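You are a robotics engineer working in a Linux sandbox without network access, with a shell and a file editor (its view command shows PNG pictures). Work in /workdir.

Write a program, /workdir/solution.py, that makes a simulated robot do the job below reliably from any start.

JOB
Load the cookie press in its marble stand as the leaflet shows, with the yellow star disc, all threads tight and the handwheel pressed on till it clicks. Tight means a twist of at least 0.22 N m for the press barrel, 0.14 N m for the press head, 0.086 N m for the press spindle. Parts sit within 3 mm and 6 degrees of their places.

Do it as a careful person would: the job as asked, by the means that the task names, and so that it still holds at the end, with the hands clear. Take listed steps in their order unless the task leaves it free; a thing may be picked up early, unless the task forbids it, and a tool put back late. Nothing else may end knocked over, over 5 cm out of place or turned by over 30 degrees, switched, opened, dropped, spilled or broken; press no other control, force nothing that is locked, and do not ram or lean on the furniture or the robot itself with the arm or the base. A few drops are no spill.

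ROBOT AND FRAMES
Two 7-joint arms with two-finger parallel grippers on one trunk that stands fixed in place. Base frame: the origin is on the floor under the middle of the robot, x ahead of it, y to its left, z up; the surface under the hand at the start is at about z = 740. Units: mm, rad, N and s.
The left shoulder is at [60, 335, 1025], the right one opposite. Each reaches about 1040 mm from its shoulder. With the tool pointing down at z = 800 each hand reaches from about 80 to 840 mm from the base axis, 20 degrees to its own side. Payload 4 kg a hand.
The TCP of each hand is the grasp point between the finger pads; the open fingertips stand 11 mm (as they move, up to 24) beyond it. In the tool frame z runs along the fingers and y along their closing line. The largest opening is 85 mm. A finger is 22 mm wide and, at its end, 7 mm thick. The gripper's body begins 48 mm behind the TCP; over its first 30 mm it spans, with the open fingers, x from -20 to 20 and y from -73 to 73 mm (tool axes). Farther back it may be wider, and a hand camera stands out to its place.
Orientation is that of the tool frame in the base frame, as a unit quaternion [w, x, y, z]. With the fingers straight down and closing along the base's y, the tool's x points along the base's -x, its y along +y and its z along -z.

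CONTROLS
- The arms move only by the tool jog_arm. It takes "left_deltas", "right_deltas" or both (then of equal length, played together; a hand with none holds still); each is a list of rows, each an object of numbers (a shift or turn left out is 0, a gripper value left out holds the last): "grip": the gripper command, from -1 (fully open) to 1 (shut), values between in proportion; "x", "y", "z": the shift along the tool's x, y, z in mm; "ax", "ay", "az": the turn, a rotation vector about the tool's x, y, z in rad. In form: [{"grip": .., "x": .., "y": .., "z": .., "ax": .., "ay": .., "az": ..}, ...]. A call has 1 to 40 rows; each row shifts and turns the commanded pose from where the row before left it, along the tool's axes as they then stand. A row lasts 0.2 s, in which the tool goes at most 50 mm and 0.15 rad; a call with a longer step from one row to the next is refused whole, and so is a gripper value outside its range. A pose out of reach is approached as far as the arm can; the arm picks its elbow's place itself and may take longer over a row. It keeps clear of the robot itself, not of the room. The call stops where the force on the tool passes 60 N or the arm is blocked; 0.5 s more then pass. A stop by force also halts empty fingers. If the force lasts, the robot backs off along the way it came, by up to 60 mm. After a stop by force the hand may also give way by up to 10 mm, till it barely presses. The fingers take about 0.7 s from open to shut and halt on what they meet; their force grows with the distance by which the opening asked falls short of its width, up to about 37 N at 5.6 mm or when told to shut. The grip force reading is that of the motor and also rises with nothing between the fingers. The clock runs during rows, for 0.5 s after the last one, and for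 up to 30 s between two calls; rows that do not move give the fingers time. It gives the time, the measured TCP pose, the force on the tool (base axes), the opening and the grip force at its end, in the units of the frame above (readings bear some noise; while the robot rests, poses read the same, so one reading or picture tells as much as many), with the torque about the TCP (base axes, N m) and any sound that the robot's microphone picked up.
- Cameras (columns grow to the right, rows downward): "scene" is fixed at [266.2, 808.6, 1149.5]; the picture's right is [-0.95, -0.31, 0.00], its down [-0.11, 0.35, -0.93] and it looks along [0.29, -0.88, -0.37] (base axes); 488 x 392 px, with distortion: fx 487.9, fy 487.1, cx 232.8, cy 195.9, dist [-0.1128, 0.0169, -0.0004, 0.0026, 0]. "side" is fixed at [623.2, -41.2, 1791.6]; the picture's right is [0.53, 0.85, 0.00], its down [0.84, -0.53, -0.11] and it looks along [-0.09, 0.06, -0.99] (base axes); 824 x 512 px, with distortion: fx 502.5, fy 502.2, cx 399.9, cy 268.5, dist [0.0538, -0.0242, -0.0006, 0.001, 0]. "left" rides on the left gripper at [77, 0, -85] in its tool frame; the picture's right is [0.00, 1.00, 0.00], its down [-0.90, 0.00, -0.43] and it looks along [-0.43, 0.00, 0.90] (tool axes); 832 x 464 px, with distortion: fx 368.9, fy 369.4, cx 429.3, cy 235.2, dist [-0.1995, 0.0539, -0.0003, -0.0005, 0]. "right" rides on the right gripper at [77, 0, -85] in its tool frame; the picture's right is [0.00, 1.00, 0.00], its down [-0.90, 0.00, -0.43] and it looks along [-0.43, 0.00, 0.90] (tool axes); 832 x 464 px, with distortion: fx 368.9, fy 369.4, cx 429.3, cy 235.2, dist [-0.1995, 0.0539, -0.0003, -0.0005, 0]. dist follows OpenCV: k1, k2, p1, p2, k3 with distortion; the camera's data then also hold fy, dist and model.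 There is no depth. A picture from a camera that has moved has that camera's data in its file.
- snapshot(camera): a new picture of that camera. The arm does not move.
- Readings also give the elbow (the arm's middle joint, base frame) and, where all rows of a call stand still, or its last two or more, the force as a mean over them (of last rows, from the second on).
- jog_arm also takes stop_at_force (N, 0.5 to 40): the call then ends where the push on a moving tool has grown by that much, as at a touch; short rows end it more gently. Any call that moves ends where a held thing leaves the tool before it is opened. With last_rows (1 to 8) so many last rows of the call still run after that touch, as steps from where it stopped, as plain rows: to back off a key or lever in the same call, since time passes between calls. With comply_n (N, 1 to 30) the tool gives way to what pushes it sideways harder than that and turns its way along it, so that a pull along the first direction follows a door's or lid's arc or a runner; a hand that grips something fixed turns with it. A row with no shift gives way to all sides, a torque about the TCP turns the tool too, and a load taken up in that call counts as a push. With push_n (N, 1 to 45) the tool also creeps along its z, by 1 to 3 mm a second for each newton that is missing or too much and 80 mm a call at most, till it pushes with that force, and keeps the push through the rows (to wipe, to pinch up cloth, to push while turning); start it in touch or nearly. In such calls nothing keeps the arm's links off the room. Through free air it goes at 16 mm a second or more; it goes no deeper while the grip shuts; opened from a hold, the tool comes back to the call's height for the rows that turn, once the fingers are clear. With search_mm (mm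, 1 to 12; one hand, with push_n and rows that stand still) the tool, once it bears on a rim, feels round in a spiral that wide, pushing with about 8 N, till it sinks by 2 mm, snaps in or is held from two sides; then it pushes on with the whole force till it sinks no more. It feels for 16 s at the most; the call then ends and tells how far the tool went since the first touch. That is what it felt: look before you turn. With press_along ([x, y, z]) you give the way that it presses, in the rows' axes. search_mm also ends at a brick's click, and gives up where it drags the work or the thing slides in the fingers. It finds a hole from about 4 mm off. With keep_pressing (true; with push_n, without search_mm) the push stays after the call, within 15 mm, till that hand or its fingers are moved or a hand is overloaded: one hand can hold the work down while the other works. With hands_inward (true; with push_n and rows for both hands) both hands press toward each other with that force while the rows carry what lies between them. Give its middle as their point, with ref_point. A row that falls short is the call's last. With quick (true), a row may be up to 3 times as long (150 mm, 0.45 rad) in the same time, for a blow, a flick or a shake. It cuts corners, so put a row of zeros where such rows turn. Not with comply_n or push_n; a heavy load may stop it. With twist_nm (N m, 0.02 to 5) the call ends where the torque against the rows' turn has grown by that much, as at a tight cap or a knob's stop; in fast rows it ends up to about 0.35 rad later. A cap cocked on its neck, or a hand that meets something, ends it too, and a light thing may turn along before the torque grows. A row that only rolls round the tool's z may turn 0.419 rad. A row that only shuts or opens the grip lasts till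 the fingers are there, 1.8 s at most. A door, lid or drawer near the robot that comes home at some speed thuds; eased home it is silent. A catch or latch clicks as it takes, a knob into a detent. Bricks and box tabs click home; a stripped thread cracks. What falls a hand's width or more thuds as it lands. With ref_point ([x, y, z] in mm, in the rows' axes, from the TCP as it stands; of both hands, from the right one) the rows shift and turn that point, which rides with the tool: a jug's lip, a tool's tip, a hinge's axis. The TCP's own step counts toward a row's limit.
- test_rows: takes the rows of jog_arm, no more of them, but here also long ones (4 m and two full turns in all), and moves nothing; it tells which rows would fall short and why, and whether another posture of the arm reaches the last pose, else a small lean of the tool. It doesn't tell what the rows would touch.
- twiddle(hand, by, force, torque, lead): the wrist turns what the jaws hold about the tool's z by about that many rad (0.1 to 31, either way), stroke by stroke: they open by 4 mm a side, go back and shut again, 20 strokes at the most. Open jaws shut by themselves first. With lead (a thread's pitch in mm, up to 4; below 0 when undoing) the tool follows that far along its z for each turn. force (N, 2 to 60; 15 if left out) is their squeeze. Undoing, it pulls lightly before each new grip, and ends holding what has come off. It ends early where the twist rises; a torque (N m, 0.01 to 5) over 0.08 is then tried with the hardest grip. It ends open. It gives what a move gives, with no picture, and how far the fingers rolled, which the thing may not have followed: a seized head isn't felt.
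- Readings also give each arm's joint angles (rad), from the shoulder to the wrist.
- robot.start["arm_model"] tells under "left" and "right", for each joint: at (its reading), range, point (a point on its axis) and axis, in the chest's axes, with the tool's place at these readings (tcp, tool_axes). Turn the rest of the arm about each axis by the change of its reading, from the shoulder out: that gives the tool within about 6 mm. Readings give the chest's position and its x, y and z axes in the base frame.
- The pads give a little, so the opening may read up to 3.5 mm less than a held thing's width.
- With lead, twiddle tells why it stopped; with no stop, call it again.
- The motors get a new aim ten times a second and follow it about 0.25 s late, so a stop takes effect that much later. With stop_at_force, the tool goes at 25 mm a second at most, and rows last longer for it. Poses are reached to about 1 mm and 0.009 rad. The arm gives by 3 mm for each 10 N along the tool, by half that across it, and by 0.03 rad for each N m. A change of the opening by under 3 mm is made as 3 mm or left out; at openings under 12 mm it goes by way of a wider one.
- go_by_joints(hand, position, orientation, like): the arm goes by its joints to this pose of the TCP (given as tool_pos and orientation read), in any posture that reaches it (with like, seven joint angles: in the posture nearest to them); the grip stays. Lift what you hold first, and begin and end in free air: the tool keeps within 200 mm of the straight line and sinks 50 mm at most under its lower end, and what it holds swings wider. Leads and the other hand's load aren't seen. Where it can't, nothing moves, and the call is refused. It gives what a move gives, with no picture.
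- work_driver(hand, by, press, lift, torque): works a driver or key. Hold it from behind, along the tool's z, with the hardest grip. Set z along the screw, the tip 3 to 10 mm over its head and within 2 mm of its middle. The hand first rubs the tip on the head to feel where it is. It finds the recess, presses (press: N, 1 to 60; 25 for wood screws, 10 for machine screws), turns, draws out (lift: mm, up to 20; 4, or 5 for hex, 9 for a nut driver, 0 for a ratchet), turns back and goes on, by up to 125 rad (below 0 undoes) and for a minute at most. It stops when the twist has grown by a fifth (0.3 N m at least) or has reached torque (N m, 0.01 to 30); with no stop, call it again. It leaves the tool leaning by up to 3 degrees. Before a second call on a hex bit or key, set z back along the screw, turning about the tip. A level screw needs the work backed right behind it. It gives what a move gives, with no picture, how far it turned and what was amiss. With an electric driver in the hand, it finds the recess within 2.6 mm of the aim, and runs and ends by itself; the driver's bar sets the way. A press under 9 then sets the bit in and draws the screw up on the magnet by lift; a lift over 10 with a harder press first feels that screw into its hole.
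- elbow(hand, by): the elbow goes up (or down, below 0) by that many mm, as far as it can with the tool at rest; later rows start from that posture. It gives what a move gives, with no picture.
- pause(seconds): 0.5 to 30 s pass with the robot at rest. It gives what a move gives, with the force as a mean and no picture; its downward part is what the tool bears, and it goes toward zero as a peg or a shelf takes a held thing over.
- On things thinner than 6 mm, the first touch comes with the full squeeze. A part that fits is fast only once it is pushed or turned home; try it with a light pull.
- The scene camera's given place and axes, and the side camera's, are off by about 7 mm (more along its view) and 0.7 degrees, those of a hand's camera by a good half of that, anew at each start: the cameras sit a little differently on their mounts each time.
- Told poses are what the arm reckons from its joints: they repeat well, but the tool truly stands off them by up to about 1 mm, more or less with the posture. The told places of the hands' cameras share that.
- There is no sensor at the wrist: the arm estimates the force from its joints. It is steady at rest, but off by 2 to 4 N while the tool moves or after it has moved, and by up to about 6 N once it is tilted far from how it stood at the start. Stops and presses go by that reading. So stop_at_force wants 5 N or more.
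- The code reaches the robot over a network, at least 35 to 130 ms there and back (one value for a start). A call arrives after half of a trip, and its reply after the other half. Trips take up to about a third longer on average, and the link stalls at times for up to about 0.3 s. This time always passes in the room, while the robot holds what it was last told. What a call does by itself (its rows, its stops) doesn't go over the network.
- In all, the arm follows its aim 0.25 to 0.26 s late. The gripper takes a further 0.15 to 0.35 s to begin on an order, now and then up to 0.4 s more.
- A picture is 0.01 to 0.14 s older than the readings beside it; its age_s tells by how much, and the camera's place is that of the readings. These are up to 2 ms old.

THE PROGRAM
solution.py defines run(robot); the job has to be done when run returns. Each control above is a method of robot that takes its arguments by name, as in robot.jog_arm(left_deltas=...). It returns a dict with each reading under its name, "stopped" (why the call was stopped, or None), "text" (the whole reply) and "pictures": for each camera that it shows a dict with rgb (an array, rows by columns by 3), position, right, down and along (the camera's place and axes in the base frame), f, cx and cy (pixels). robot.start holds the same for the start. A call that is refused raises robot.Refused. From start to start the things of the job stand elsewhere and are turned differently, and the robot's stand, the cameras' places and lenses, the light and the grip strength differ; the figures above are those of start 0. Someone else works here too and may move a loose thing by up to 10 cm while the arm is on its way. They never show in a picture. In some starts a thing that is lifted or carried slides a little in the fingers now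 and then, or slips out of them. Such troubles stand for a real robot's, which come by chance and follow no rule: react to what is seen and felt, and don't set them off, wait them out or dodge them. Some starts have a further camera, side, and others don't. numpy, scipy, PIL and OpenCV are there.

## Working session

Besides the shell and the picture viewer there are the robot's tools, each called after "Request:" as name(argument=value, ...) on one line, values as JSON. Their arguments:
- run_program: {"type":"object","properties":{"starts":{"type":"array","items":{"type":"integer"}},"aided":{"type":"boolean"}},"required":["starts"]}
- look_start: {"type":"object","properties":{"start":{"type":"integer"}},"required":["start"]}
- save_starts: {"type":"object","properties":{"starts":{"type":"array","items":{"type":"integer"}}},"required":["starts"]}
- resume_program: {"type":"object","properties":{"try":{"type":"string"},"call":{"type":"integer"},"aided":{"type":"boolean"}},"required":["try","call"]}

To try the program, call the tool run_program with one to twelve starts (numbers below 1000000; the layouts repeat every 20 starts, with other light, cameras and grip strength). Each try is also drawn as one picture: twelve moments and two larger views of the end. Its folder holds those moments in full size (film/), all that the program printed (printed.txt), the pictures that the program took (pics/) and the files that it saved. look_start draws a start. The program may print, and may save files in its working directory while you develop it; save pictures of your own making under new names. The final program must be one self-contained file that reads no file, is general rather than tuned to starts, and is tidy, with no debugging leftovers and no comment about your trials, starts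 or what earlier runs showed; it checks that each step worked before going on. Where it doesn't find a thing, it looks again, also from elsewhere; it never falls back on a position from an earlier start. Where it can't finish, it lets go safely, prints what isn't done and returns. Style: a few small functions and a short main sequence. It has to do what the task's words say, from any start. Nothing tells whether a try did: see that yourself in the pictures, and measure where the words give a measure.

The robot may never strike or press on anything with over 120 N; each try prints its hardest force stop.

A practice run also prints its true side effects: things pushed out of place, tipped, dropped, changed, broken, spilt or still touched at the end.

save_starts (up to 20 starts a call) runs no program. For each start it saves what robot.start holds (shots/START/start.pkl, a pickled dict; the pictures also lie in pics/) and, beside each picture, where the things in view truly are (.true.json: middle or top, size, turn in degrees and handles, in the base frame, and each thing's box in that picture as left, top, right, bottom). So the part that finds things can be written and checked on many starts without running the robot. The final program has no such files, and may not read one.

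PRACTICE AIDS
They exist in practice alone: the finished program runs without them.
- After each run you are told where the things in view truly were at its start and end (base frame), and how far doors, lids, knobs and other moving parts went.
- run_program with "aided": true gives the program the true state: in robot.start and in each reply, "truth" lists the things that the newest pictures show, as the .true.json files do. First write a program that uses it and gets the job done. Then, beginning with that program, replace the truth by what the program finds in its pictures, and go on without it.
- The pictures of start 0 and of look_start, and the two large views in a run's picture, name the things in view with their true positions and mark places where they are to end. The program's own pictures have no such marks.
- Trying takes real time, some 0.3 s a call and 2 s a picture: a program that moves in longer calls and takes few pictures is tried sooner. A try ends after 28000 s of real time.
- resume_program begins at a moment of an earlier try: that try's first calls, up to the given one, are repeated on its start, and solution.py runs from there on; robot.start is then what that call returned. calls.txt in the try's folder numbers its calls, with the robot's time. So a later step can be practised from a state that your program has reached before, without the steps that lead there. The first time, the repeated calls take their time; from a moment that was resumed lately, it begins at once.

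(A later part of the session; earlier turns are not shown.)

View /workdir/tmp/lg.png

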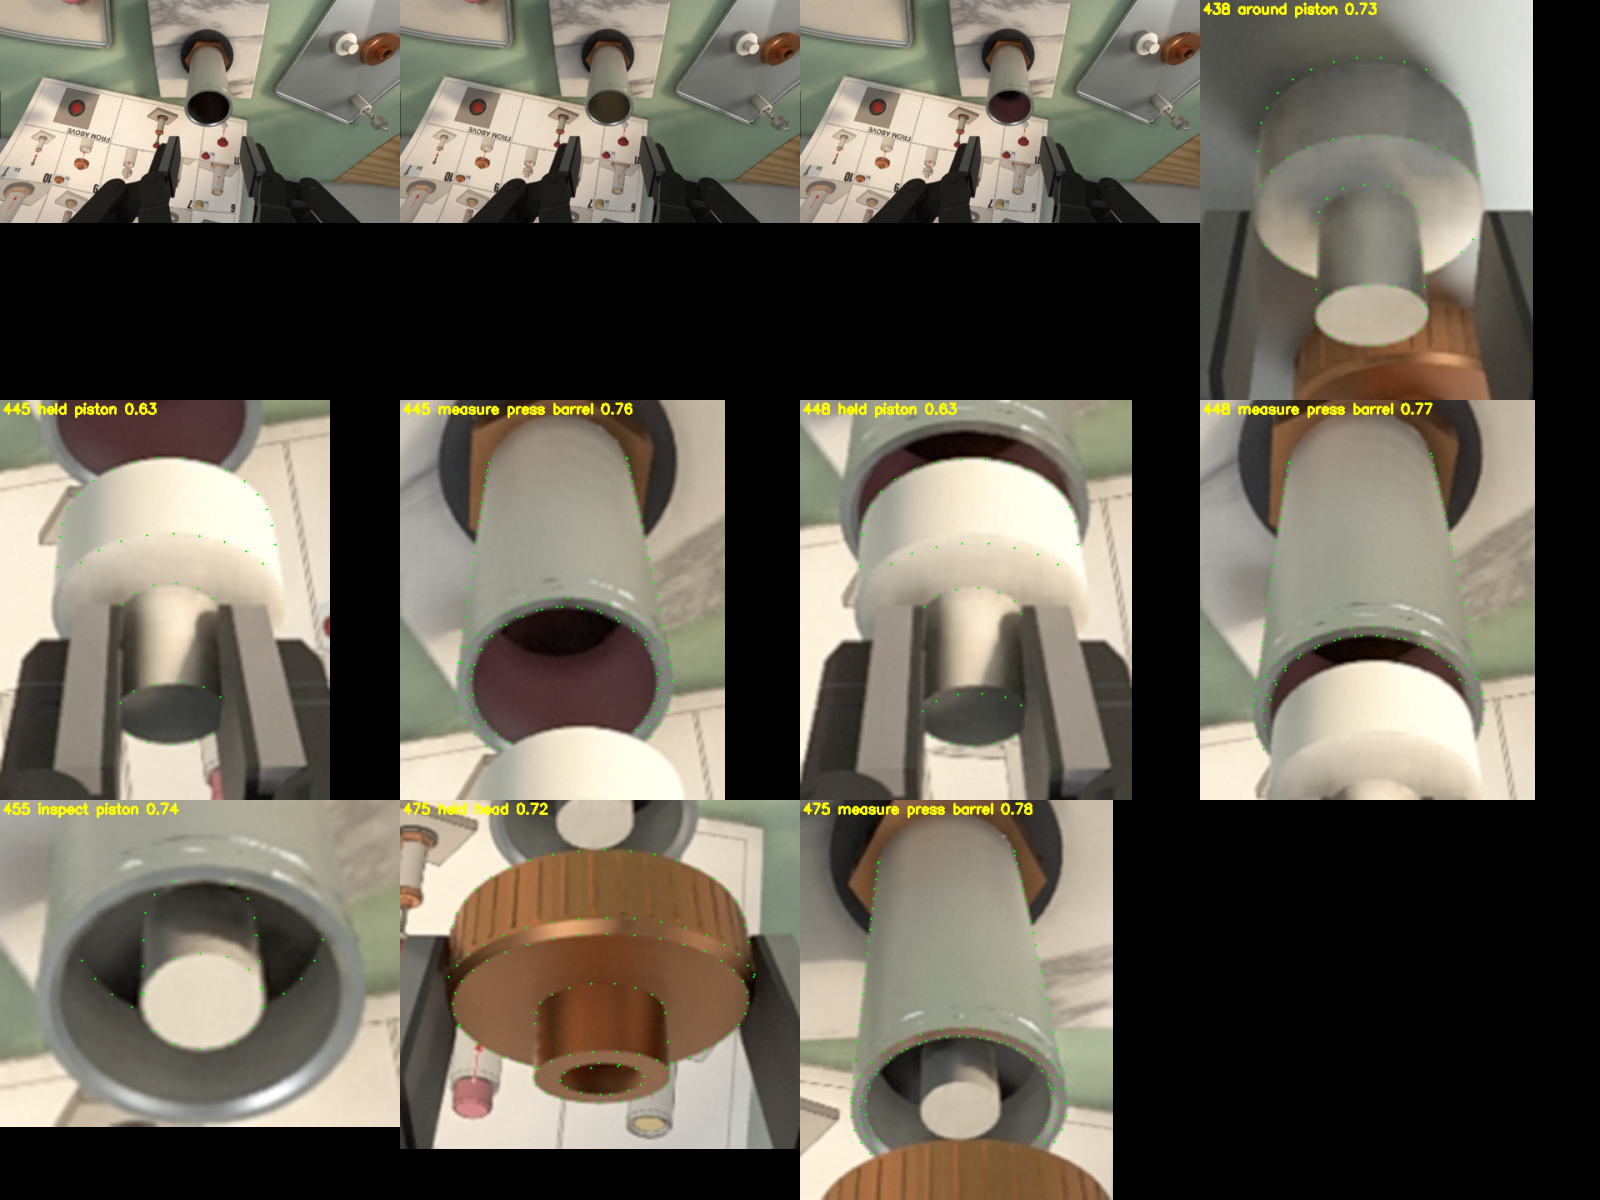

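```bash
cd /workdir; ls; sed -n 1,400p press.py
```

```text
__pycache__
cal0.py
chk.py
dev.py
dv.py
exp.py
fing0.py
lg.py
lib0.py
lib1.py
pics
press.py
press_v1.py
runs
shapes.py
shots
show.py
show2.py
solution.py
start0
t_col.py
t_fing.py
t_prof.py
t_prof2.py
t_scan.py
t_shape.py
t_shape2.py
t_sp.py
tmp
vis.py
vis0.py
"""Load the cookie press in its marble stand, in the order that the leaflet shows.

The hand cameras are calibrated on the finger pads. Parts are found by laying their
outlines over the pictures, and are measured again in the fingers before they go in.
Poses are 4 x 4 matrices in mm; a part's frame has its origin at its foot, z along its axis.
"""
import itertools
from collections import namedtuple

import cv2
import numpy as np
from numpy import radians as rad
from numpy.linalg import inv, norm
from scipy.ndimage import map_coordinates
from scipy.spatial.transform import Rotation

# ------------------------------------------------------------------ the things

TABLE = 740
TRAY = TABLE + 4
SLAB = TABLE + 22
CLEAR = TABLE + 128     # above all that stands in the trays
HOVER = 32              # from a held part's foot down to the rim that it is to enter

# A body of revolution: (radius, height) along its outside and its bore; either may be a hexagon.
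Solid = namedtuple('Solid', 'outer bore hexagon', defaults=((), None))
# Read on circles (radius, height): hue in degrees, saturation, and value over the picture's median.
Colour = namedtuple('Colour', 'circles hue saturation value', defaults=((-60, 300), (0, 1), (0, 9)))
# proof: the twist in N m that it must bear, well over what counts as tight.
Thread = namedtuple('Thread', 'pitch proof')
# seat: its foot's height over the stand's slab when home; rest: when it is set on (None: it is let fall).
# width: across the grip; hold: the fingertips' height over its foot; ask: the opening asked for to hold it.
Part = namedtuple('Part', 'name hand solid colour seat rest width hold ask lies thread',
                  defaults=(None, 0, 0, 0, TRAY, None))

SOCKET = Part('marble stand', 'left', Solid([(38, 0), (38, 10)], [(27.1, 0), (27.1, 10)], 'bore'),
              Colour([(34, 10)], value=(0, 0.7)), seat=0, lies=SLAB)
RING = Part('nose ring', 'left',
            Solid([(26.5, 0), (26.5, 24)], [(15, 0), (15, 8), (22.6, 8), (22.6, 24)], 'outer'),
            Colour([(24.5, 24)], (10, 34), (0.4, 1)), seat=0, rest=0, width=53, hold=14)
DISC = Part('star disc', 'right', Solid([(21.75, 0), (21.75, 4)]),
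            Colour([(17, 4)], (35, 60), (0.6, 1)), seat=8, width=43.5, hold=-1, ask=40, lies=TABLE + 16)
BARREL = Part('barrel', 'left', Solid([(22.1, 0), (22.1, 115)], [(19.1, 0), (19.1, 113.5), (20.2, 115)]),
              Colour([(8, 115)], value=(0, 0.7)), seat=12, rest=18, width=44.5, hold=85, thread=Thread(3, 0.42))
COCOA = Part('cocoa dough', 'right', Solid([(15.6, 0), (17.75, 2.3), (17.75, 23.3), (15.5, 26)]),
             Colour([(8, 26)], (5, 30), (0.28, 0.7), (0, 1)), seat=12, width=35, hold=14, ask=32.2)
VANILLA = COCOA._replace(name='vanilla dough', colour=Colour([(8, 26)], (29, 62), (0.18, 0.58), (0.9, 9)), seat=38)
CHERRY = COCOA._replace(name='cherry dough', colour=Colour([(8, 26)], (-35, 8), (0.25, 0.58), (0.8, 9)), seat=64)
PISTON = Part('piston', 'left', Solid([(18.4, 0), (18.4, 17.5), (8, 17.5), (8, 36)]),
              Colour([(6, 30)], saturation=(0, 0.38), value=(0.95, 9)), seat=90, width=16, hold=24)
HEAD = Part('head', 'left',
            Solid([(26.6, 0), (26.6, 12.7), (25, 14.4), (11, 14.4), (11, 26)], [(5, 0), (5, 22), (6.7, 26)]),
            Colour([(19, 14)], (10, 34), (0.45, 1)), seat=117, rest=123, width=53.5, hold=2, thread=Thread(3, 0.35))
SPINDLE = Part('spindle', 'left',
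               Solid([(3.9, 0), (5, 2), (5, 69.8), (12, 69.8), (12, 82.8), (5, 82.8), (5, 92.5), (3.5, 94)]),
               Colour([(9, 15), (8, 78)], saturation=(0, 0.38)), seat=126, rest=138, width=24, hold=68,
               thread=Thread(4, 0.25))
WHEEL = Part('handwheel', 'left', Solid([(10, 0), (10, 14.8), (22.8, 14.8), (22.8, 25.7), (0, 29)]),
             Colour([(12, 27)], (-14, 11), (0.52, 1)), seat=209, rest=210, width=45.5, hold=10)
ORDER = (RING, DISC, BARREL, COCOA, VANILLA, CHERRY, PISTON, HEAD, SPINDLE, WHEEL)
DOUGHS = (COCOA, VANILLA, CHERRY)
RACKED_SPINDLE = [Solid([(12, 69.8), (12, 82.8)]), Solid([(13, 0), (13, 39.5)])]    # its collar over its holder


class Setback(Exception):
    """A step went wrong in a way that another try may mend."""


class Failure(Exception):
    """The job can't go on."""


def height(part):
    return part.solid.outer[-1][1]


def raised(solid, by):
    return Solid([(r, z + by) for r, z in solid.outer], [(r, z + by) for r, z in solid.bore], solid.hexagon)


# ------------------------------------------------------------------ poses

def frame(x=0.0, y=0.0, z=0.0, ax=0.0, ay=0.0, az=0.0):
    """The pose (or poses) with this shift and this rotation vector."""
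    values = np.stack(np.broadcast_arrays(x, y, z, ax, ay, az), -1)
    pose = np.zeros(values.shape[:-1] + (4, 4))
    pose[..., :3, :3] = Rotation.from_rotvec(values[..., 3:]).as_matrix()
    pose[..., :3, 3], pose[..., 3, 3] = values[..., :3], 1
    return pose


def between(a, b):
    """The shift and rotation vector that lead from pose a to pose b, in a's axes."""
    step = inv(a) @ b
    return np.r_[step[:3, 3], Rotation.from_matrix(step[:3, :3]).as_rotvec()]


def apply(pose, points):
    return points @ np.swapaxes(pose[..., :3, :3], -1, -2) + pose[..., None, :3, 3]


def shifted(pose, pivot, move):
    return pivot @ frame(*np.transpose(move)) @ inv(pivot) @ pose


def yaw(pose):
    return np.arctan2(-pose[0, 1], pose[1, 1])


def at_height(pose, z):
    return frame(z=z - pose[2, 3]) @ pose


def finger_tip(opening):
    """How far the fingertips stand beyond the TCP."""
    return np.sqrt(57.15 ** 2 - (opening / 2 - 5) ** 2) - 32.2


def grasp_at(z, opening, lean):
    """The tool's pose in a part's frame: fingertips at this height on its axis, wrist leaning back."""
    return frame(z=z, ay=np.pi - lean) @ frame(z=-finger_tip(opening))


# ------------------------------------------------------------------ seeing

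MOUNT = frame(77, 0, -85, ay=rad(-25.44)) @ frame(az=np.pi / 2)
NUDGES = np.diag([0.1] * 3 + [0.002] * 3)


class View:
    """A hand camera's picture. Edges are rows of a point and a direction along the edge."""

    def __init__(self, picture, tool_pos, opening, mount):
        self.lens, self.opening, self.held = picture, opening, None
        told = Rotation.from_matrix(np.array([picture[k] for k in ('right', 'down', 'along')]).T)
        self.tool = frame(*tool_pos, *(told * Rotation.from_matrix(MOUNT[:3, :3].T)).as_rotvec())
        self.camera = self.tool @ mount
        self.rgb = cv2.GaussianBlur(picture['rgb'].astype(np.float32), (0, 0), 0.8)
        self.hsv = cv2.cvtColor(cv2.GaussianBlur(self.rgb, (0, 0), 1.2), cv2.COLOR_RGB2HSV)
        self.hsv[..., 0] = (self.hsv[..., 0] + 60) % 360 - 60
        self.hsv[..., 2] /= np.median(self.hsv[..., 2])
        gx, gy = np.gradient(self.rgb, axis=1), np.gradient(self.rgb, axis=0)
        xx, yy, xy = (gx * gx).sum(2), (gy * gy).sum(2), (gx * gy).sum(2)
        self.noise = np.sqrt(np.median(xx + yy)) + 0.05
        field = np.dstack([xx - yy, 2 * xy]) / (xx + yy + (2.5 * self.noise) ** 2)[..., None]
        self.field = cv2.GaussianBlur(field.astype(np.float32), (0, 0), 0.8)
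        self.size = np.array(self.rgb.shape[1::-1])

    def pixels(self, points):
        seen = apply(inv(self.camera), points)
        x, y = np.moveaxis(np.clip(seen[..., :2] / np.maximum(seen[..., 2:], 1e-3), -2, 2), -1, 0)
        k1, k2, p1, p2, k3 = self.lens['dist']
        r2 = x * x + y * y
        gain = 1 + r2 * (k1 + r2 * (k2 + r2 * k3))
        u = x * gain + 2 * p1 * x * y + p2 * (r2 + 2 * x * x)
        v = y * gain + 2 * p2 * x * y + p1 * (r2 + 2 * y * y)
        return np.stack([self.lens['f'] * u + self.lens['cx'], self.lens['fy'] * v + self.lens['cy']], -1)

    def read(self, image, uv):
        index = np.clip(np.rint(uv).astype(int), 0, self.size - 1)
        return image[index[..., 1], index[..., 0]]

    def shows(self, colour, poses):
        """Whether a part at each of these poses would have its colour."""
        probes = np.array([polar(r, a, z) for r, z in colour.circles for a in rad(np.arange(0, 360, 45))])
        hsv = self.read(self.hsv, self.pixels(apply(poses, probes)))
        low, high = np.transpose(colour[1:])
        return ((hsv >= low) & (hsv <= high)).all(-1).mean(-1) >= 0.6

    def normals(self, edges, poses):
        """The pixels of edge points, and the directions across the edges there."""
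        uv = self.pixels(apply(poses, edges[:, :3]))
        along = self.pixels(apply(poses, edges[:, :3] + 0.1 * edges[:, 3:])) - uv
        return uv, along[..., ::-1] * [1, -1] / (norm(along, axis=-1, keepdims=True) + 1e-9)

    def rates(self, edges, pose, pivot):
        """How many pixels each edge point goes across its edge, per mm or rad about the pivot."""
        uv, n = self.normals(edges, pose)
        moved = self.pixels(apply(shifted(pose, pivot, NUDGES), edges[:, :3]))
        return ((moved - uv) * n).sum(-1).T / NUDGES.diagonal()

    def agreement(self, edges, poses):
        """How well the picture's own edges run along these: about 0 by chance, 1 at best."""
        uv, n = self.normals(edges, poses)
        field = self.read(self.field, uv)
        return (field[..., 0] * (n[..., 0] ** 2 - n[..., 1] ** 2) + field[..., 1] * 2 * n[..., 0] * n[..., 1]).mean(-1)

    def offsets(self, edges, pose, reach):
        """For each edge point, the pixels to the nearest edge in the picture, and how clear that is."""
        uv, n = self.normals(edges, pose)
        steps = np.arange(-reach - 1, reach + 1.1, 0.5)
        line = uv[:, None] + n[:, None] * steps[:, None]
        at = np.stack([line + side * n[:, None, ::-1] * [1, -1] for side in (-1, 0, 1)])
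        profile = np.stack([map_coordinates(self.rgb[..., c], [at[..., 1], at[..., 0]], order=1, mode='nearest').mean(0)
                            for c in range(3)], -1)
        slope = norm(profile[:, 2:] - profile[:, :-2], axis=-1)
        a, b, c = slope[:, :-2], slope[:, 1:-1], slope[:, 2:]
        clear = np.where((b >= a) & (b > c), b ** 2 / (b ** 2 + (3 * self.noise) ** 2), 0)
        best = np.arange(len(uv)), np.argmax(clear * np.exp(-0.5 * (steps[2:-2] / reach) ** 2), 1)
        peak = 0.25 * (a - c)[best] / np.minimum((a - 2 * b + c)[best], -1e-6)
        return steps[best[1] + 2] + np.clip(peak, -0.25, 0.25), clear[best]


def polar(r, angle, z):
    return r * np.cos(angle), r * np.sin(angle), z


def segment(a, b, spacing=2.0):
    a, way = np.array(a, float), np.subtract(b, a)
    count = max(int(norm(way) / spacing), 1)
    return [np.r_[a + way * (i + 0.5) / count, way / norm(way)] for i in range(count)]


def contours(profile, hexagon, eye):
    """The rims and flanks of one surface, as seen from the eye."""
    edges, corners = [], rad(np.arange(0, 361, 60))
    for r, z in profile:
        if hexagon:
            edges += [e for a, b in zip(corners, corners[1:]) for e in segment(polar(r / 0.866, a, z), polar(r / 0.866, b, z))]
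        elif r:
            edges += [(*polar(r, a, z), -np.sin(a), np.cos(a), 0) for a in np.linspace(0, 2 * np.pi, int(3 * r) + 6)[1:]]
    for (r, z0), (r1, z1) in zip(profile, profile[1:]):
        if r == r1:
            spread = np.arccos(r / max(norm(eye[:2]), r))
            sides = corners[1:] if hexagon else np.arctan2(eye[1], eye[0]) + np.array([-spread, spread])
            r = r / 0.866 if hexagon else r
            edges += [e for a in sides for e in segment(polar(r, a, z0), polar(r, a, z1), 3)]
    return edges


def inside(solid, points, margin=0.1):
    x, y, z = np.moveaxis(points, -1, 0)
    radius, flats = np.hypot(x, y), np.maximum(abs(y), 0.5 * abs(y) + 0.866 * abs(x))
    radii, heights = np.transpose(solid.outer)
    filled = (flats if solid.hexagon == 'outer' else radius) < np.interp(z, heights, radii, -9, -9) - margin
    if solid.bore:
        radii, heights = np.transpose(solid.bore)
        filled &= (flats if solid.hexagon == 'bore' else radius) > np.interp(z, heights, radii, -9, -9) + margin
    return filled


def outline(view, body, pose, screens=(), share=0.2):
    """The edges of a body's solids that the camera sees; none if the hand hides all but that share of them."""
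    eye = (inv(pose) @ view.camera)[:3, 3]
    edges = np.array([e for s in body for e in contours(s.outer, s.hexagon == 'outer', eye)
                      + contours(s.bore, s.hexagon == 'bore', eye)])
    rays = edges[:, None, :3] + (eye - edges[:, None, :3]) * (np.linspace(0.05, 0.9, 70) ** 2)[:, None]
    facing = ~np.any([inside(solid, rays) for solid in (*body, *screens)], (0, 2))
    edges, rays = edges[facing], rays[facing]
    x, y, z = np.moveaxis(apply(inv(view.tool) @ pose, rays), -1, 0)
    up, out = finger_tip(view.opening) - z, abs(y) - view.opening / 2
    hidden = (abs(x) < 14) & (up > -1) & (out > -0.7) & (out < 9 + 1.5 * up)
    if view.held:
        hidden |= inside(view.held[0]._replace(bore=()), apply(inv(view.held[1]) @ pose, rays), -1.5)
    uv = view.pixels(apply(pose, edges[:, :3]))
    seen = ~hidden.any(1) & ((uv > 3) & (uv < view.size - 4)).all(1)
    return edges[seen] if seen.sum() >= max(30, share * len(edges)) else None


def search(view, edges, pose, pivot, span):
    """The move about the pivot, on a grid within the span, that lays the edges best on the picture."""
    counts = np.rint(np.percentile(abs(view.rates(edges, pose, pivot)), 80, axis=0) * span / 2).astype(int)
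    grid = np.array(list(itertools.product(*[np.linspace(-s, s, 2 * k + 1) if k else [0] for s, k in zip(span, counts)])))
    few = edges[::len(edges) // 100 + 1]
    scores = np.concatenate([view.agreement(few, shifted(pose, pivot, moves))
                             for moves in np.array_split(grid, len(grid) // 2000 + 1)])
    return grid[np.argmax(scores)], scores.max()


def settle(view, edges, pose, pivot, span, move, reach):
    """Refine a move so that the edges fall on those in the picture; the span limits what they leave open."""
    now = shifted(pose, pivot, move)
    offset, clear = view.offsets(edges, now, reach)
    rates, prior = view.rates(edges, now, pivot), 4 / np.maximum(span, 1e-6) ** 2
    step = np.zeros(6)
    for width in (reach, 1, 0.5, 0.5):
        weighted = rates.T * clear * (400 / len(edges)) / (1 + ((offset - rates @ step) / width) ** 2)
        step = np.linalg.solve(weighted @ rates + np.diag(prior), weighted @ offset - prior * move)
    return move + step


def match(view, body, pose, span, pivot=None, screens=(), share=0.2):
    """The pose of a body within the span (mm, rad) of the given one, and the picture's agreement with it."""
    pivot, move = pose if pivot is None else pivot, np.zeros(6)
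    for reach in (0, 2.5, 1.5, 1.5):
        edges = outline(view, body, shifted(pose, pivot, move), screens, share)
        if edges is None:
            return pose, 0.0
        move = settle(view, edges, pose, pivot, span, move, reach) if reach else search(view, edges, pose, pivot, span)[0]
    pose = shifted(pose, pivot, move)
    return pose, view.agreement(edges, pose)


def scan(view, body, colour, z, screens=()):
    """The best match of an upright body anywhere on the table, or None."""
    turn = 0.52 * any(solid.hexagon for solid in body)
    spots = frame(*np.mgrid[-20:20:4, -20:20:4].reshape(2, -1))
    guesses = []
    for x, y in itertools.product(range(340, 900, 40), range(-560, 600, 40)):
        cell = frame(x, y, z)
        uv = view.pixels(cell[None, :3, 3])
        if ((uv > 0) & (uv < view.size)).all() and view.shows(colour, cell @ spots).any():
            edges = outline(view, body, cell, screens, 0.7)
            if edges is not None:
                move, score = search(view, edges, cell, cell, (21, 21, 0, 0, 0, turn))
                guesses.append((score, cell @ frame(*move)))
    guesses = sorted((g for g in guesses if view.shows(colour, g[1])), key=lambda g: -g[0])
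    found = [match(view, body, pose, (5, 5, 3, 0, 0, turn / 3), None, screens, 0.8) for _, pose in guesses[:4]]
    return max(found, key=lambda f: f[1], default=(None, 0.0))


def calibrate(view):
    """The camera's true mount, from a picture of the wide open pads, and the picture's agreement with it."""
    lines = (((-6, 0, 11), (5, 0, 11), 1), ((-11, 0, -24), (-11, 0, 5), 1.5), ((11, 1.4, -24), (11, 1.4, 4), 1.5),
             ((11, 6.45, -24), (11, 6.45, 4), 1.5), ((11, 2, -26.5), (11, 6, -26.5), 0.5), ((10, 1, 8.8), (10, 5, 8.8), 0.5))
    edges = np.array([e for side in (-1, 1) for *ends, spacing in lines
                      for e in segment(*[(x, side * (42.5 + y), z) for x, y, z in ends], spacing)])
    move, _ = search(view, edges, view.tool, view.camera, (9, 9, 16, 0, 0, 0))
    for reach in (3, 2, 1.5, 1.5):
        move = settle(view, edges, view.tool, view.camera, (12, 12, 16, 0.025, 0.025, 0.025), move, reach)
    return MOUNT @ inv(frame(*move)), view.agreement(edges, shifted(view.tool, view.camera, move))


# ------------------------------------------------------------------ the arms

POSTURE = [-0.15, 0.45, -0.7, 1.45, 0.3, 1.35, 2.5]     # elbow up and out; the arms' joints are mirrored
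SURVEYS = ((555, 275, 1030, 0), (660, 275, 1010, 9), (570, 90, 1080, 5), (470, 280, 1020, 0), (600, 430, 1020, 5),
           (470, 400, 1040, 0))
PARKED = 5
LEANS = rad(np.arange(0, 37, 3))
WRIST, REACH = 310, 716     # from the wrist to the TCP, and the farthest from the shoulder to the wrist


def jaws(opening):
    return {'grip': float(np.clip(1 - opening / 42.5, -1, 1))}


class Arm:
    """One arm, with the pose last commanded (aim) and the tool's pose in the frame of what it holds (grasp)."""

    def __init__(self, robot, side):
        self.robot, self.side, self.reply = robot, side, robot.start
        self.sign = 1 if side == 'left' else -1
        self.shoulder = np.add(robot.start['chest position'], [60, 335 * self.sign, 0])
        self.aim, self.mount, self.grasp = self.pose(), MOUNT, None

    def read(self, name):
        return self.reply[f'{self.side}_{name}']

    def pose(self):
        return frame(*self.read('tool_pos'), *Rotation.from_quat(np.roll(self.read('orientation'), -1)).as_rotvec())

    def reaches(self, pose):
        return norm(pose[:3, 3] - WRIST * pose[:3, 2] - self.shoulder) < REACH

    def bearing(self, place):
        return np.arctan2(place[1, 3] - self.shoulder[1], place[0, 3] - self.shoulder[0])

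    def facing(self, place, hexagon=None, aside=0.0):
        """An upright frame at this place, turned so that the wrist is well within its range."""
        heading = self.bearing(place) + self.sign * (aside + rad(4 if hexagon else 12))
        if hexagon:
            heading += (yaw(place) - heading) % rad(60)
        return frame(*place[:3, 3], az=heading)

    def survey(self, index):
        x, y, z, lean = SURVEYS[index]
        return frame(x, y * self.sign, z, az=self.sign * rad(8)) @ frame(ay=np.pi - rad(lean))

    def follow(self, poses, **options):
        """Go through these poses, one a row. False if a stop ended it early."""
        rows = [dict(zip(('x', 'y', 'z', 'ax', 'ay', 'az'), between(a, b).round(6).tolist()))
                for a, b in zip([self.aim, *poses], poses)]
        self.aim = poses[-1]
        return all(self.jog(rows[first:first + 40], **options) for first in range(0, len(rows), 40))

    def line(self, pose, step):
        way = between(self.aim, pose)
        count = int(max(norm(way[:3]) / step, norm(way[3:]) / 0.14)) + 1
        return [self.aim @ frame(*way * (i + 1) / count) for i in range(count)]

    def move(self, *poses, step=45):
        for pose in poses:
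            if not self.follow(self.line(pose, step)):
                raise Setback(self.reply['stopped'])

    def feel(self, pose, step=4, force=6):
        """Go slowly toward a pose. False if the tool met something on the way."""
        return self.follow(self.line(pose, step), stop_at_force=force)

    def rise(self, z):
        if self.aim[2, 3] < z - 2:
            self.move(at_height(self.aim, z), step=25)

    def trim(self, about):
        """Take it that the aim of this point (a frame in the tool) is where the point has got to."""
        self.aim = frame(*(self.pose() @ about - self.aim @ about)[:3, 3]) @ self.aim

    def jog(self, rows, **options):
        """Play these rows. False if a stop ended them early."""
```

```bash
cd /workdir; sed -n 400,800p press.py
```

```text
        """Play these rows. False if a stop ended them early."""
        self.reply = self.robot.jog_arm(**{f'{self.side}_deltas': rows}, **options)
        if self.reply['stopped']:
            self.aim = self.pose()
        return not self.reply['stopped']

    def grip(self, opening):
        self.jog([jaws(opening)])

    def pinch(self, opening):
        """Close on a soft thing. Asking for a little more at once keeps the jaws from tightening on it."""
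        for ask in opening - np.array([0, 0, 1, 2, 3]):
            self.grip(ask + 9)
            self.jog([{**jaws(ask), 'z': 0.01}, {**jaws(ask + 0.8), 'z': -0.01}, {}, {}])
            note('pinch', ask, self.read('opening'), self.read('finger_force'))
            if self.read('finger_force') > 0.8 and self.read('opening') < ask + 1.5:
                return

    def pause(self, seconds=0.5):
        self.reply = self.robot.pause(seconds=seconds)

    def look(self):
        self.pause()
        picture = self.robot.snapshot(camera=self.side)['pictures'][self.side]
        return View(picture, self.read('tool_pos'), self.read('opening'), self.mount)

    def get_ready(self):
        """Take up a known posture, and calibrate the camera on the open fingers."""
        pose = self.survey(0)
        turn = np.roll(Rotation.from_matrix(pose[:3, :3]).as_quat(), 1)
        self.reply = self.robot.go_by_joints(hand=self.side, position=pose[:3, 3].tolist(), orientation=turn.tolist(),
                                             like=POSTURE)
        self.aim = self.pose()
        for index in range(len(SURVEYS)):
            self.move(self.survey(index))
            mount, score = calibrate(self.look())
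            note('calibrate', self.side, between(MOUNT, mount), score)
            if score > 0.6:
                self.mount = mount
                return
        raise Failure(f'the {self.side} camera does not make out its fingers')


# ------------------------------------------------------------------ the press

class Press:
    """The stand (place: the floor of its socket) with the parts that are in it so far."""

    def __init__(self):
        self.place, self.parts = None, [SOCKET]

    def solids(self, but=None):
        return [raised(part.solid, part.seat) for part in self.parts if part is not but]

    def topmost(self):
        return max(self.parts, key=lambda part: part.seat + height(part))

    def rim(self):
        return SLAB + self.topmost().seat + height(self.topmost())

    def landing(self, arm, part):
        """The pose in which this arm holds a part with its foot on the rim."""
        place = arm.facing(at_height(self.place, self.rim()), part.solid.hexagon)
        return place @ frame(az=FIRST_TURN * bool(part.thread))

    def find(self, arm):
        """Look for the stand's socket from one viewpoint after another."""
        for index in (2, 0, 1, 3, 4):
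            arm.move(at_height(arm.survey(index), max(arm.aim[2, 3], SURVEYS[index][2])))
            place, score = scan(arm.look(), [SOCKET.solid], SOCKET.colour, SLAB, self.solids(but=SOCKET))
            note('find stand', place, score)
            if score > 0.4:
                self.place = frame(*place[:2, 3], SLAB, az=yaw(place))
                return
        raise Failure('the marble stand is not to be seen')

    def measure(self, view):
        """Bring the place up to date from a close view of the topmost part. False if that isn't there."""
        top = self.topmost()
        body, pivot = [raised(top.solid, top.seat)], at_height(self.place, self.rim())
        span = (7, 7, 0.6, 0.005, 0.005, 0.12 * bool(top.solid.hexagon))
        pose, score = match(view, body, self.place, span, pivot, self.solids(but=top))
        note('measure press', top.name, between(pivot, pose @ inv(self.place) @ pivot), score, view=view, body=body, pose=pose, screens=self.solids(but=top))
        if score > 0.3:
            self.place = frame(*(pose @ inv(self.place) @ pivot)[:2, 3], SLAB, az=yaw(pose))
        return score > 0.3


# ------------------------------------------------------------------ fetching

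def least_lean(arm, places, z, opening):
    """The most upright grasp with which the arm reaches all these places."""
    for lean in LEANS:
        grasp = grasp_at(max(z, min(z, 2) + 10 * np.sin(lean) * (z > 0)), opening, lean)
        if all(arm.reaches(place @ grasp) for place in places):
            return grasp
    raise Setback('it is out of reach')


def plan_grasp(arm, part, place, press):
    crossing = max(CLEAR, press.rim() + HOVER)
    places = [at_height(place, crossing), at_height(press.landing(arm, part), crossing)]
    return least_lean(arm, places, part.hold if place[2, 3] > TRAY + 5 else max(part.hold, 0.6), part.width)


def look_closely(arm, part, place, span):
    """The place of a part that stands near the given one, or None."""
    view, turn = arm.look(), 0.1 * bool(part.solid.hexagon)
    body = RACKED_SPINDLE if part is SPINDLE else [part.solid]
    seen, score = match(view, body, place, (*span, 0, 0, turn))
    level = min((TABLE, TRAY, SLAB, part.lies), key=lambda z: abs(z - seen[2, 3]) - 1.5 * (z == part.lies))
    free = seen
    seen, score = match(view, body, at_height(seen, level), (3, 3, 0.01, 0, 0, turn / 3))
    note('hover' if span[2] > 1 else 'around', part.name, between(place, seen), 'free z', free[2, 3] - level, view.shows(part.colour, seen), score, view=view, body=body, pose=seen)
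    return seen if score > 0.33 and view.shows(part.colour, seen) else None


def approach(arm, part, press, aside):
    """Find a part and bring the open hand over it. Gives its place."""
    body = RACKED_SPINDLE if part is SPINDLE else [part.solid]
    for index in 2 * list(range(len(SURVEYS))):
        arm.rise(max(CLEAR, press.rim()) + 40)
        arm.move(arm.survey(index))
        view = arm.look()
        place, score = scan(view, body, part.colour, part.lies)
        note('scan', part.name, index, place, score, view=view if score < 0.36 else None)
        if score < 0.33 or norm((place - press.place)[:2, 3]) < 45:
            continue
        place = arm.facing(at_height(place, part.lies), part.solid.hexagon, aside)
        hover = frame(z=height(part) - part.hold + 30) @ place @ plan_grasp(arm, part, place, press)
        arm.grip(part.width + 18)
        arm.move(at_height(hover, max(hover[2, 3], CLEAR + 25)))
        if arm.feel(hover, step=5, force=8):
            place = look_closely(arm, part, place, (12, 12, 8))
            if place is not None:
                return place
    raise Failure(f'the {part.name} is not to be seen')


def pick(arm, part, press, aside):
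    place = approach(arm, part, press, aside)
    grasp = plan_grasp(arm, part, place, press)
    arm.move(frame(z=height(part) - part.hold + 15) @ place @ grasp)
    arm.trim(np.eye(4))
    if not arm.feel(place @ grasp, step=5, force=8):
        raise Setback('the fingers met something')
    place = look_closely(arm, part, place, (3, 3, 0.01))
    if place is None:
        raise Setback('it is no longer between the fingers')
    if part in DOUGHS:
        arm.pinch(part.ask)
    else:
        if part.ask:
            arm.grip(part.width + 4)
        arm.grip(part.ask)
    note('gripped', part.name, arm.read('opening'), arm.read('finger_force'), between(grasp, inv(place) @ arm.pose()))
    if not -6 < arm.read('opening') - part.width < 2:
        raise Setback('the fingers missed it')
    arm.grasp = inv(place) @ arm.pose()
    arm.grasp[1, 3] = 0
    arm.move(frame(z=42 if part is SPINDLE else 15) @ arm.aim, step=8)
    arm.rise(max(CLEAR, press.rim() + HOVER) + arm.grasp[2, 3])


def measure_held(arm, part):
    """Look how the part sits in the fingers, and give the picture. Pinched dough is too narrow to tell its distance."""
    view = arm.look()
    expected, pivot = view.tool @ inv(arm.grasp), view.tool @ frame(z=finger_tip(part.width) - 6)
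    pivot = frame(*(pivot - expected)[:3, 3]) @ expected
    across = (0.03, 0.03) if part in DOUGHS else (3, 1)
    span = (*across, 9, 0.005, 0.08, 0.03 * bool(part.solid.hexagon))
    pose, score = match(view, [part.solid], expected, span, pivot)
    note('held', part.name, between(expected, pose), score, view=view, body=[part.solid], pose=pose, truth=part.name)
    if score < 0.25:
        arm.grasp = None
        raise Setback('it is not in the fingers')
    arm.grasp, view.held = inv(pose) @ view.tool, (part.solid, pose)
    return view


# ------------------------------------------------------------------ fitting

FIRST_TURN = rad(25)


def carry(arm, part, press):
    """Bring the held part just over the press, upright and in line with it. Gives its pose there."""
    def over(gap):
        return frame(z=gap) @ press.landing(arm, part)

    arm.move(at_height(over(0), max(CLEAR, press.rim() + HOVER)) @ arm.grasp, over(HOVER) @ arm.grasp, step=35)
    if not press.measure(measure_held(arm, part)):
        press.place = None
        raise Setback('the press is not where it was')
    arm.move(over(5) @ arm.grasp, step=8)
    view = measure_held(arm, part)
    note('landing', between(arm.aim @ inv(arm.grasp), arm.pose() @ inv(arm.grasp)))
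    keep = press.place
    press.measure(view)
    press.place = keep
    arm.trim(inv(arm.grasp))
    return over(2)


def set_on(arm, part, press):
    """Lower the held part till it rests on the press, or till the fingers are just over the rim."""
    over = carry(arm, part, press)
    if part.rest is None:
        tips = apply(arm.grasp, np.array([[x, 0, finger_tip(part.width)] for x in (-9, 9)]))
        goal = expected = press.rim() + 0.7 - tips[:, 2].min()
    else:
        expected = SLAB + part.rest
        goal = expected - 5
    arm.move(over @ arm.grasp, step=2)
    arm.feel(at_height(over, goal) @ arm.grasp, step=1.5)
    foot = arm.pose() @ inv(arm.grasp)
    note('set on', part.name, between(at_height(over, expected), foot), arm.read('wrist_force'), bool(arm.reply['stopped']))
    if foot[2, 3] > expected + 2.2:
        raise Setback('it did not go in')


def let_go(arm, part):
    arm.grip(part.width + 9)
    arm.grasp = None


def swing(arm, press, angle, drop=0.0, step=0.14, **options):
    """Turn the tool about the press's axis. False if a stop ended it early."""
    count = int(abs(angle) / step) + 1
    return arm.follow([shifted(arm.aim, press.place, (0, 0, -drop * t, 0, 0, angle * t))
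                       for t in np.arange(1, count + 1) / count], **options)


def widest_stroke(arm, part, press):
    """The tool's pose at the end of a stroke on the seated part, and the angle that the arm can sweep up to it."""
    end = frame(*press.place[:2, 3], SLAB + part.seat, az=arm.bearing(press.place) + rad(5))
    strokes = []
    for lean in LEANS[:-2]:
        grasp = grasp_at(part.hold - 3, part.width, lean)
        top = frame(z=part.rest - part.seat) @ end
        reached = itertools.takewhile(lambda a: arm.reaches(top @ frame(az=a) @ grasp), rad(np.arange(0, 271, 5)))
        strokes.append((max(reached, default=0), -lean, end @ grasp))
    sweep, _, tool = max(strokes, key=lambda stroke: stroke[:2])
    return tool, sweep


def screw_home(arm, part, press, gap):
    """Turn a part down by the gap with a light grip, which slips at the end. True if it then bears a firm twist."""
    per_rad = part.thread.pitch / (2 * np.pi)
    tool, sweep = widest_stroke(arm, part, press)
    note('stroke', np.degrees(sweep), tool[2, 2])
    arm.move(frame(z=gap) @ tool, step=5)
    arm.trim(np.eye(4))
    arm.move(frame(z=gap) @ tool, step=5)
    left = gap / per_rad + rad(150)
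    while left > 0:
        angle = min(sweep, max(left, rad(30)))
        drop = min(gap, angle * per_rad)
        swing(arm, press, angle)
        arm.grip(part.width - 3)
        swing(arm, press, -angle, drop)
        note('turned', np.degrees(left), arm.read('opening'), arm.read('finger_force'), arm.read('wrist_force'), arm.read('moment')[2], arm.read('joint angles')[6], arm.reply['stopped'])
        arm.grip(part.width + 9)
        left, gap = left - angle, gap - drop
    swing(arm, press, rad(25))
    arm.grip(0)
    before, m0 = arm.pose(), arm.read('moment')[2]
    tight = not swing(arm, press, -rad(25), step=0.02, twist_nm=part.thread.proof)
    note('proof', part.name, tight, np.degrees(yaw(arm.pose()) - yaw(before)), m0, arm.read('moment')[2], arm.read('finger_force'), arm.read('wrist_force'))
    arm.grip(part.width + 9)
    return tight


def press_home(arm, part, press):
    """Push the held part straight down till it clicks. The arm gives most along the tool, so aim off for that."""
    axes, start = arm.aim[:3, :3], arm.aim
    way = axes @ np.diag([0.5, 0.5, 1]) @ axes.T @ [0, 0, -1]
    clicked = False
    for _ in range(25):
        arm.move(frame(*2 * way / norm(way)) @ arm.aim, step=1)
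        note('press', arm.pose()[:3, 3], arm.read('wrist_force'), arm.reply['text'].split('heard')[1:])
        clicked = 'snap' in arm.reply['text'] or 'click' in arm.reply['text']
        if clicked or arm.read('wrist_force')[2] > 52:
            break
    arm.move(at_height(start, arm.pose()[2, 3]), step=3)
    note('eased', arm.pose()[:3, 3], arm.read('wrist_force'))
    return clicked


def inspect(arm, part, press):
    """Back off and look at the part in the press. Gives how far it stands over its seat, or None if it isn't there."""
    top = max(press.rim(), SLAB + part.seat + height(part))
    over = arm.facing(at_height(press.place, top))
    arm.move(frame(z=top + 12 - (arm.aim @ frame(z=finger_tip(part.width)))[2, 3]) @ arm.aim, step=10)
    arm.move(over @ least_lean(arm, [over], 40, part.width))
    view = arm.look()
    if part in DOUGHS:
        stuck = view.shows(part.colour, frame(z=-height(part)) @ over)
        note('inspect', part.name, stuck, 0.0, view=view, truth=part.name)
        return top - SLAB - part.seat if stuck else 0.0
    seat = frame(z=part.seat) @ press.place
    screens = [raised(solid, -part.seat) for solid in press.solids()]
    pose, score = match(view, [part.solid], seat, (3, 3, 6, 0.02, 0.02, 0.06 * bool(part.solid.hexagon)),
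                        frame(z=height(part)) @ seat, screens)
    note('inspect', part.name, between(seat, pose), score, view=view, body=[part.solid], pose=pose, screens=screens, truth=part.name)
    return (pose - seat)[2, 3] if score > 0.25 else None


def bring(arm, part, press, helper):
    """Fetch a part and set it on the press, trying again after a setback."""
    for aside in rad([0, 0, 0, 45, 0, 90, 0, 45]):
        try:
            if press.place is None:
                press.find(helper)
                helper.move(helper.survey(PARKED))
            if arm.grasp is None:
                pick(arm, part, press, aside)
            return set_on(arm, part, press)
        except Setback as setback:
            print(f'{part.name}: {setback}')
            if arm.grasp is None or 'left the tool' in str(setback):
                arm.grasp = None
                arm.grip(part.width + 18)
            arm.rise(arm.aim[2, 3] + 40)
    raise Failure(f'the {part.name} could not be set on')


def fit(arm, part, press, helper):
    bring(arm, part, press, helper)
    if part.thread:
        first = FIRST_TURN + rad(7)
        drop = first * part.thread.pitch / (2 * np.pi)
        swing(arm, press, -first, drop)
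        let_go(arm, part)
        screw_home(arm, part, press, part.rest - part.seat - drop)
    else:
        if part is WHEEL:
            press_home(arm, part, press)
        let_go(arm, part)
    inspect(arm, part, press)
    press.parts.append(part)


def note(*args, **kwargs):
    pass


def run(robot):
    left, right = Arm(robot, 'left'), Arm(robot, 'right')
    press = Press()
    for arm in (right, left):
        arm.get_ready()
    press.find(left)
    for part in ORDER:
        arm, helper = (left, right) if part.hand == 'left' else (right, left)
        helper.move(helper.survey(PARKED))
        fit(arm, part, press, helper)
    left.move(left.survey(PARKED))
```

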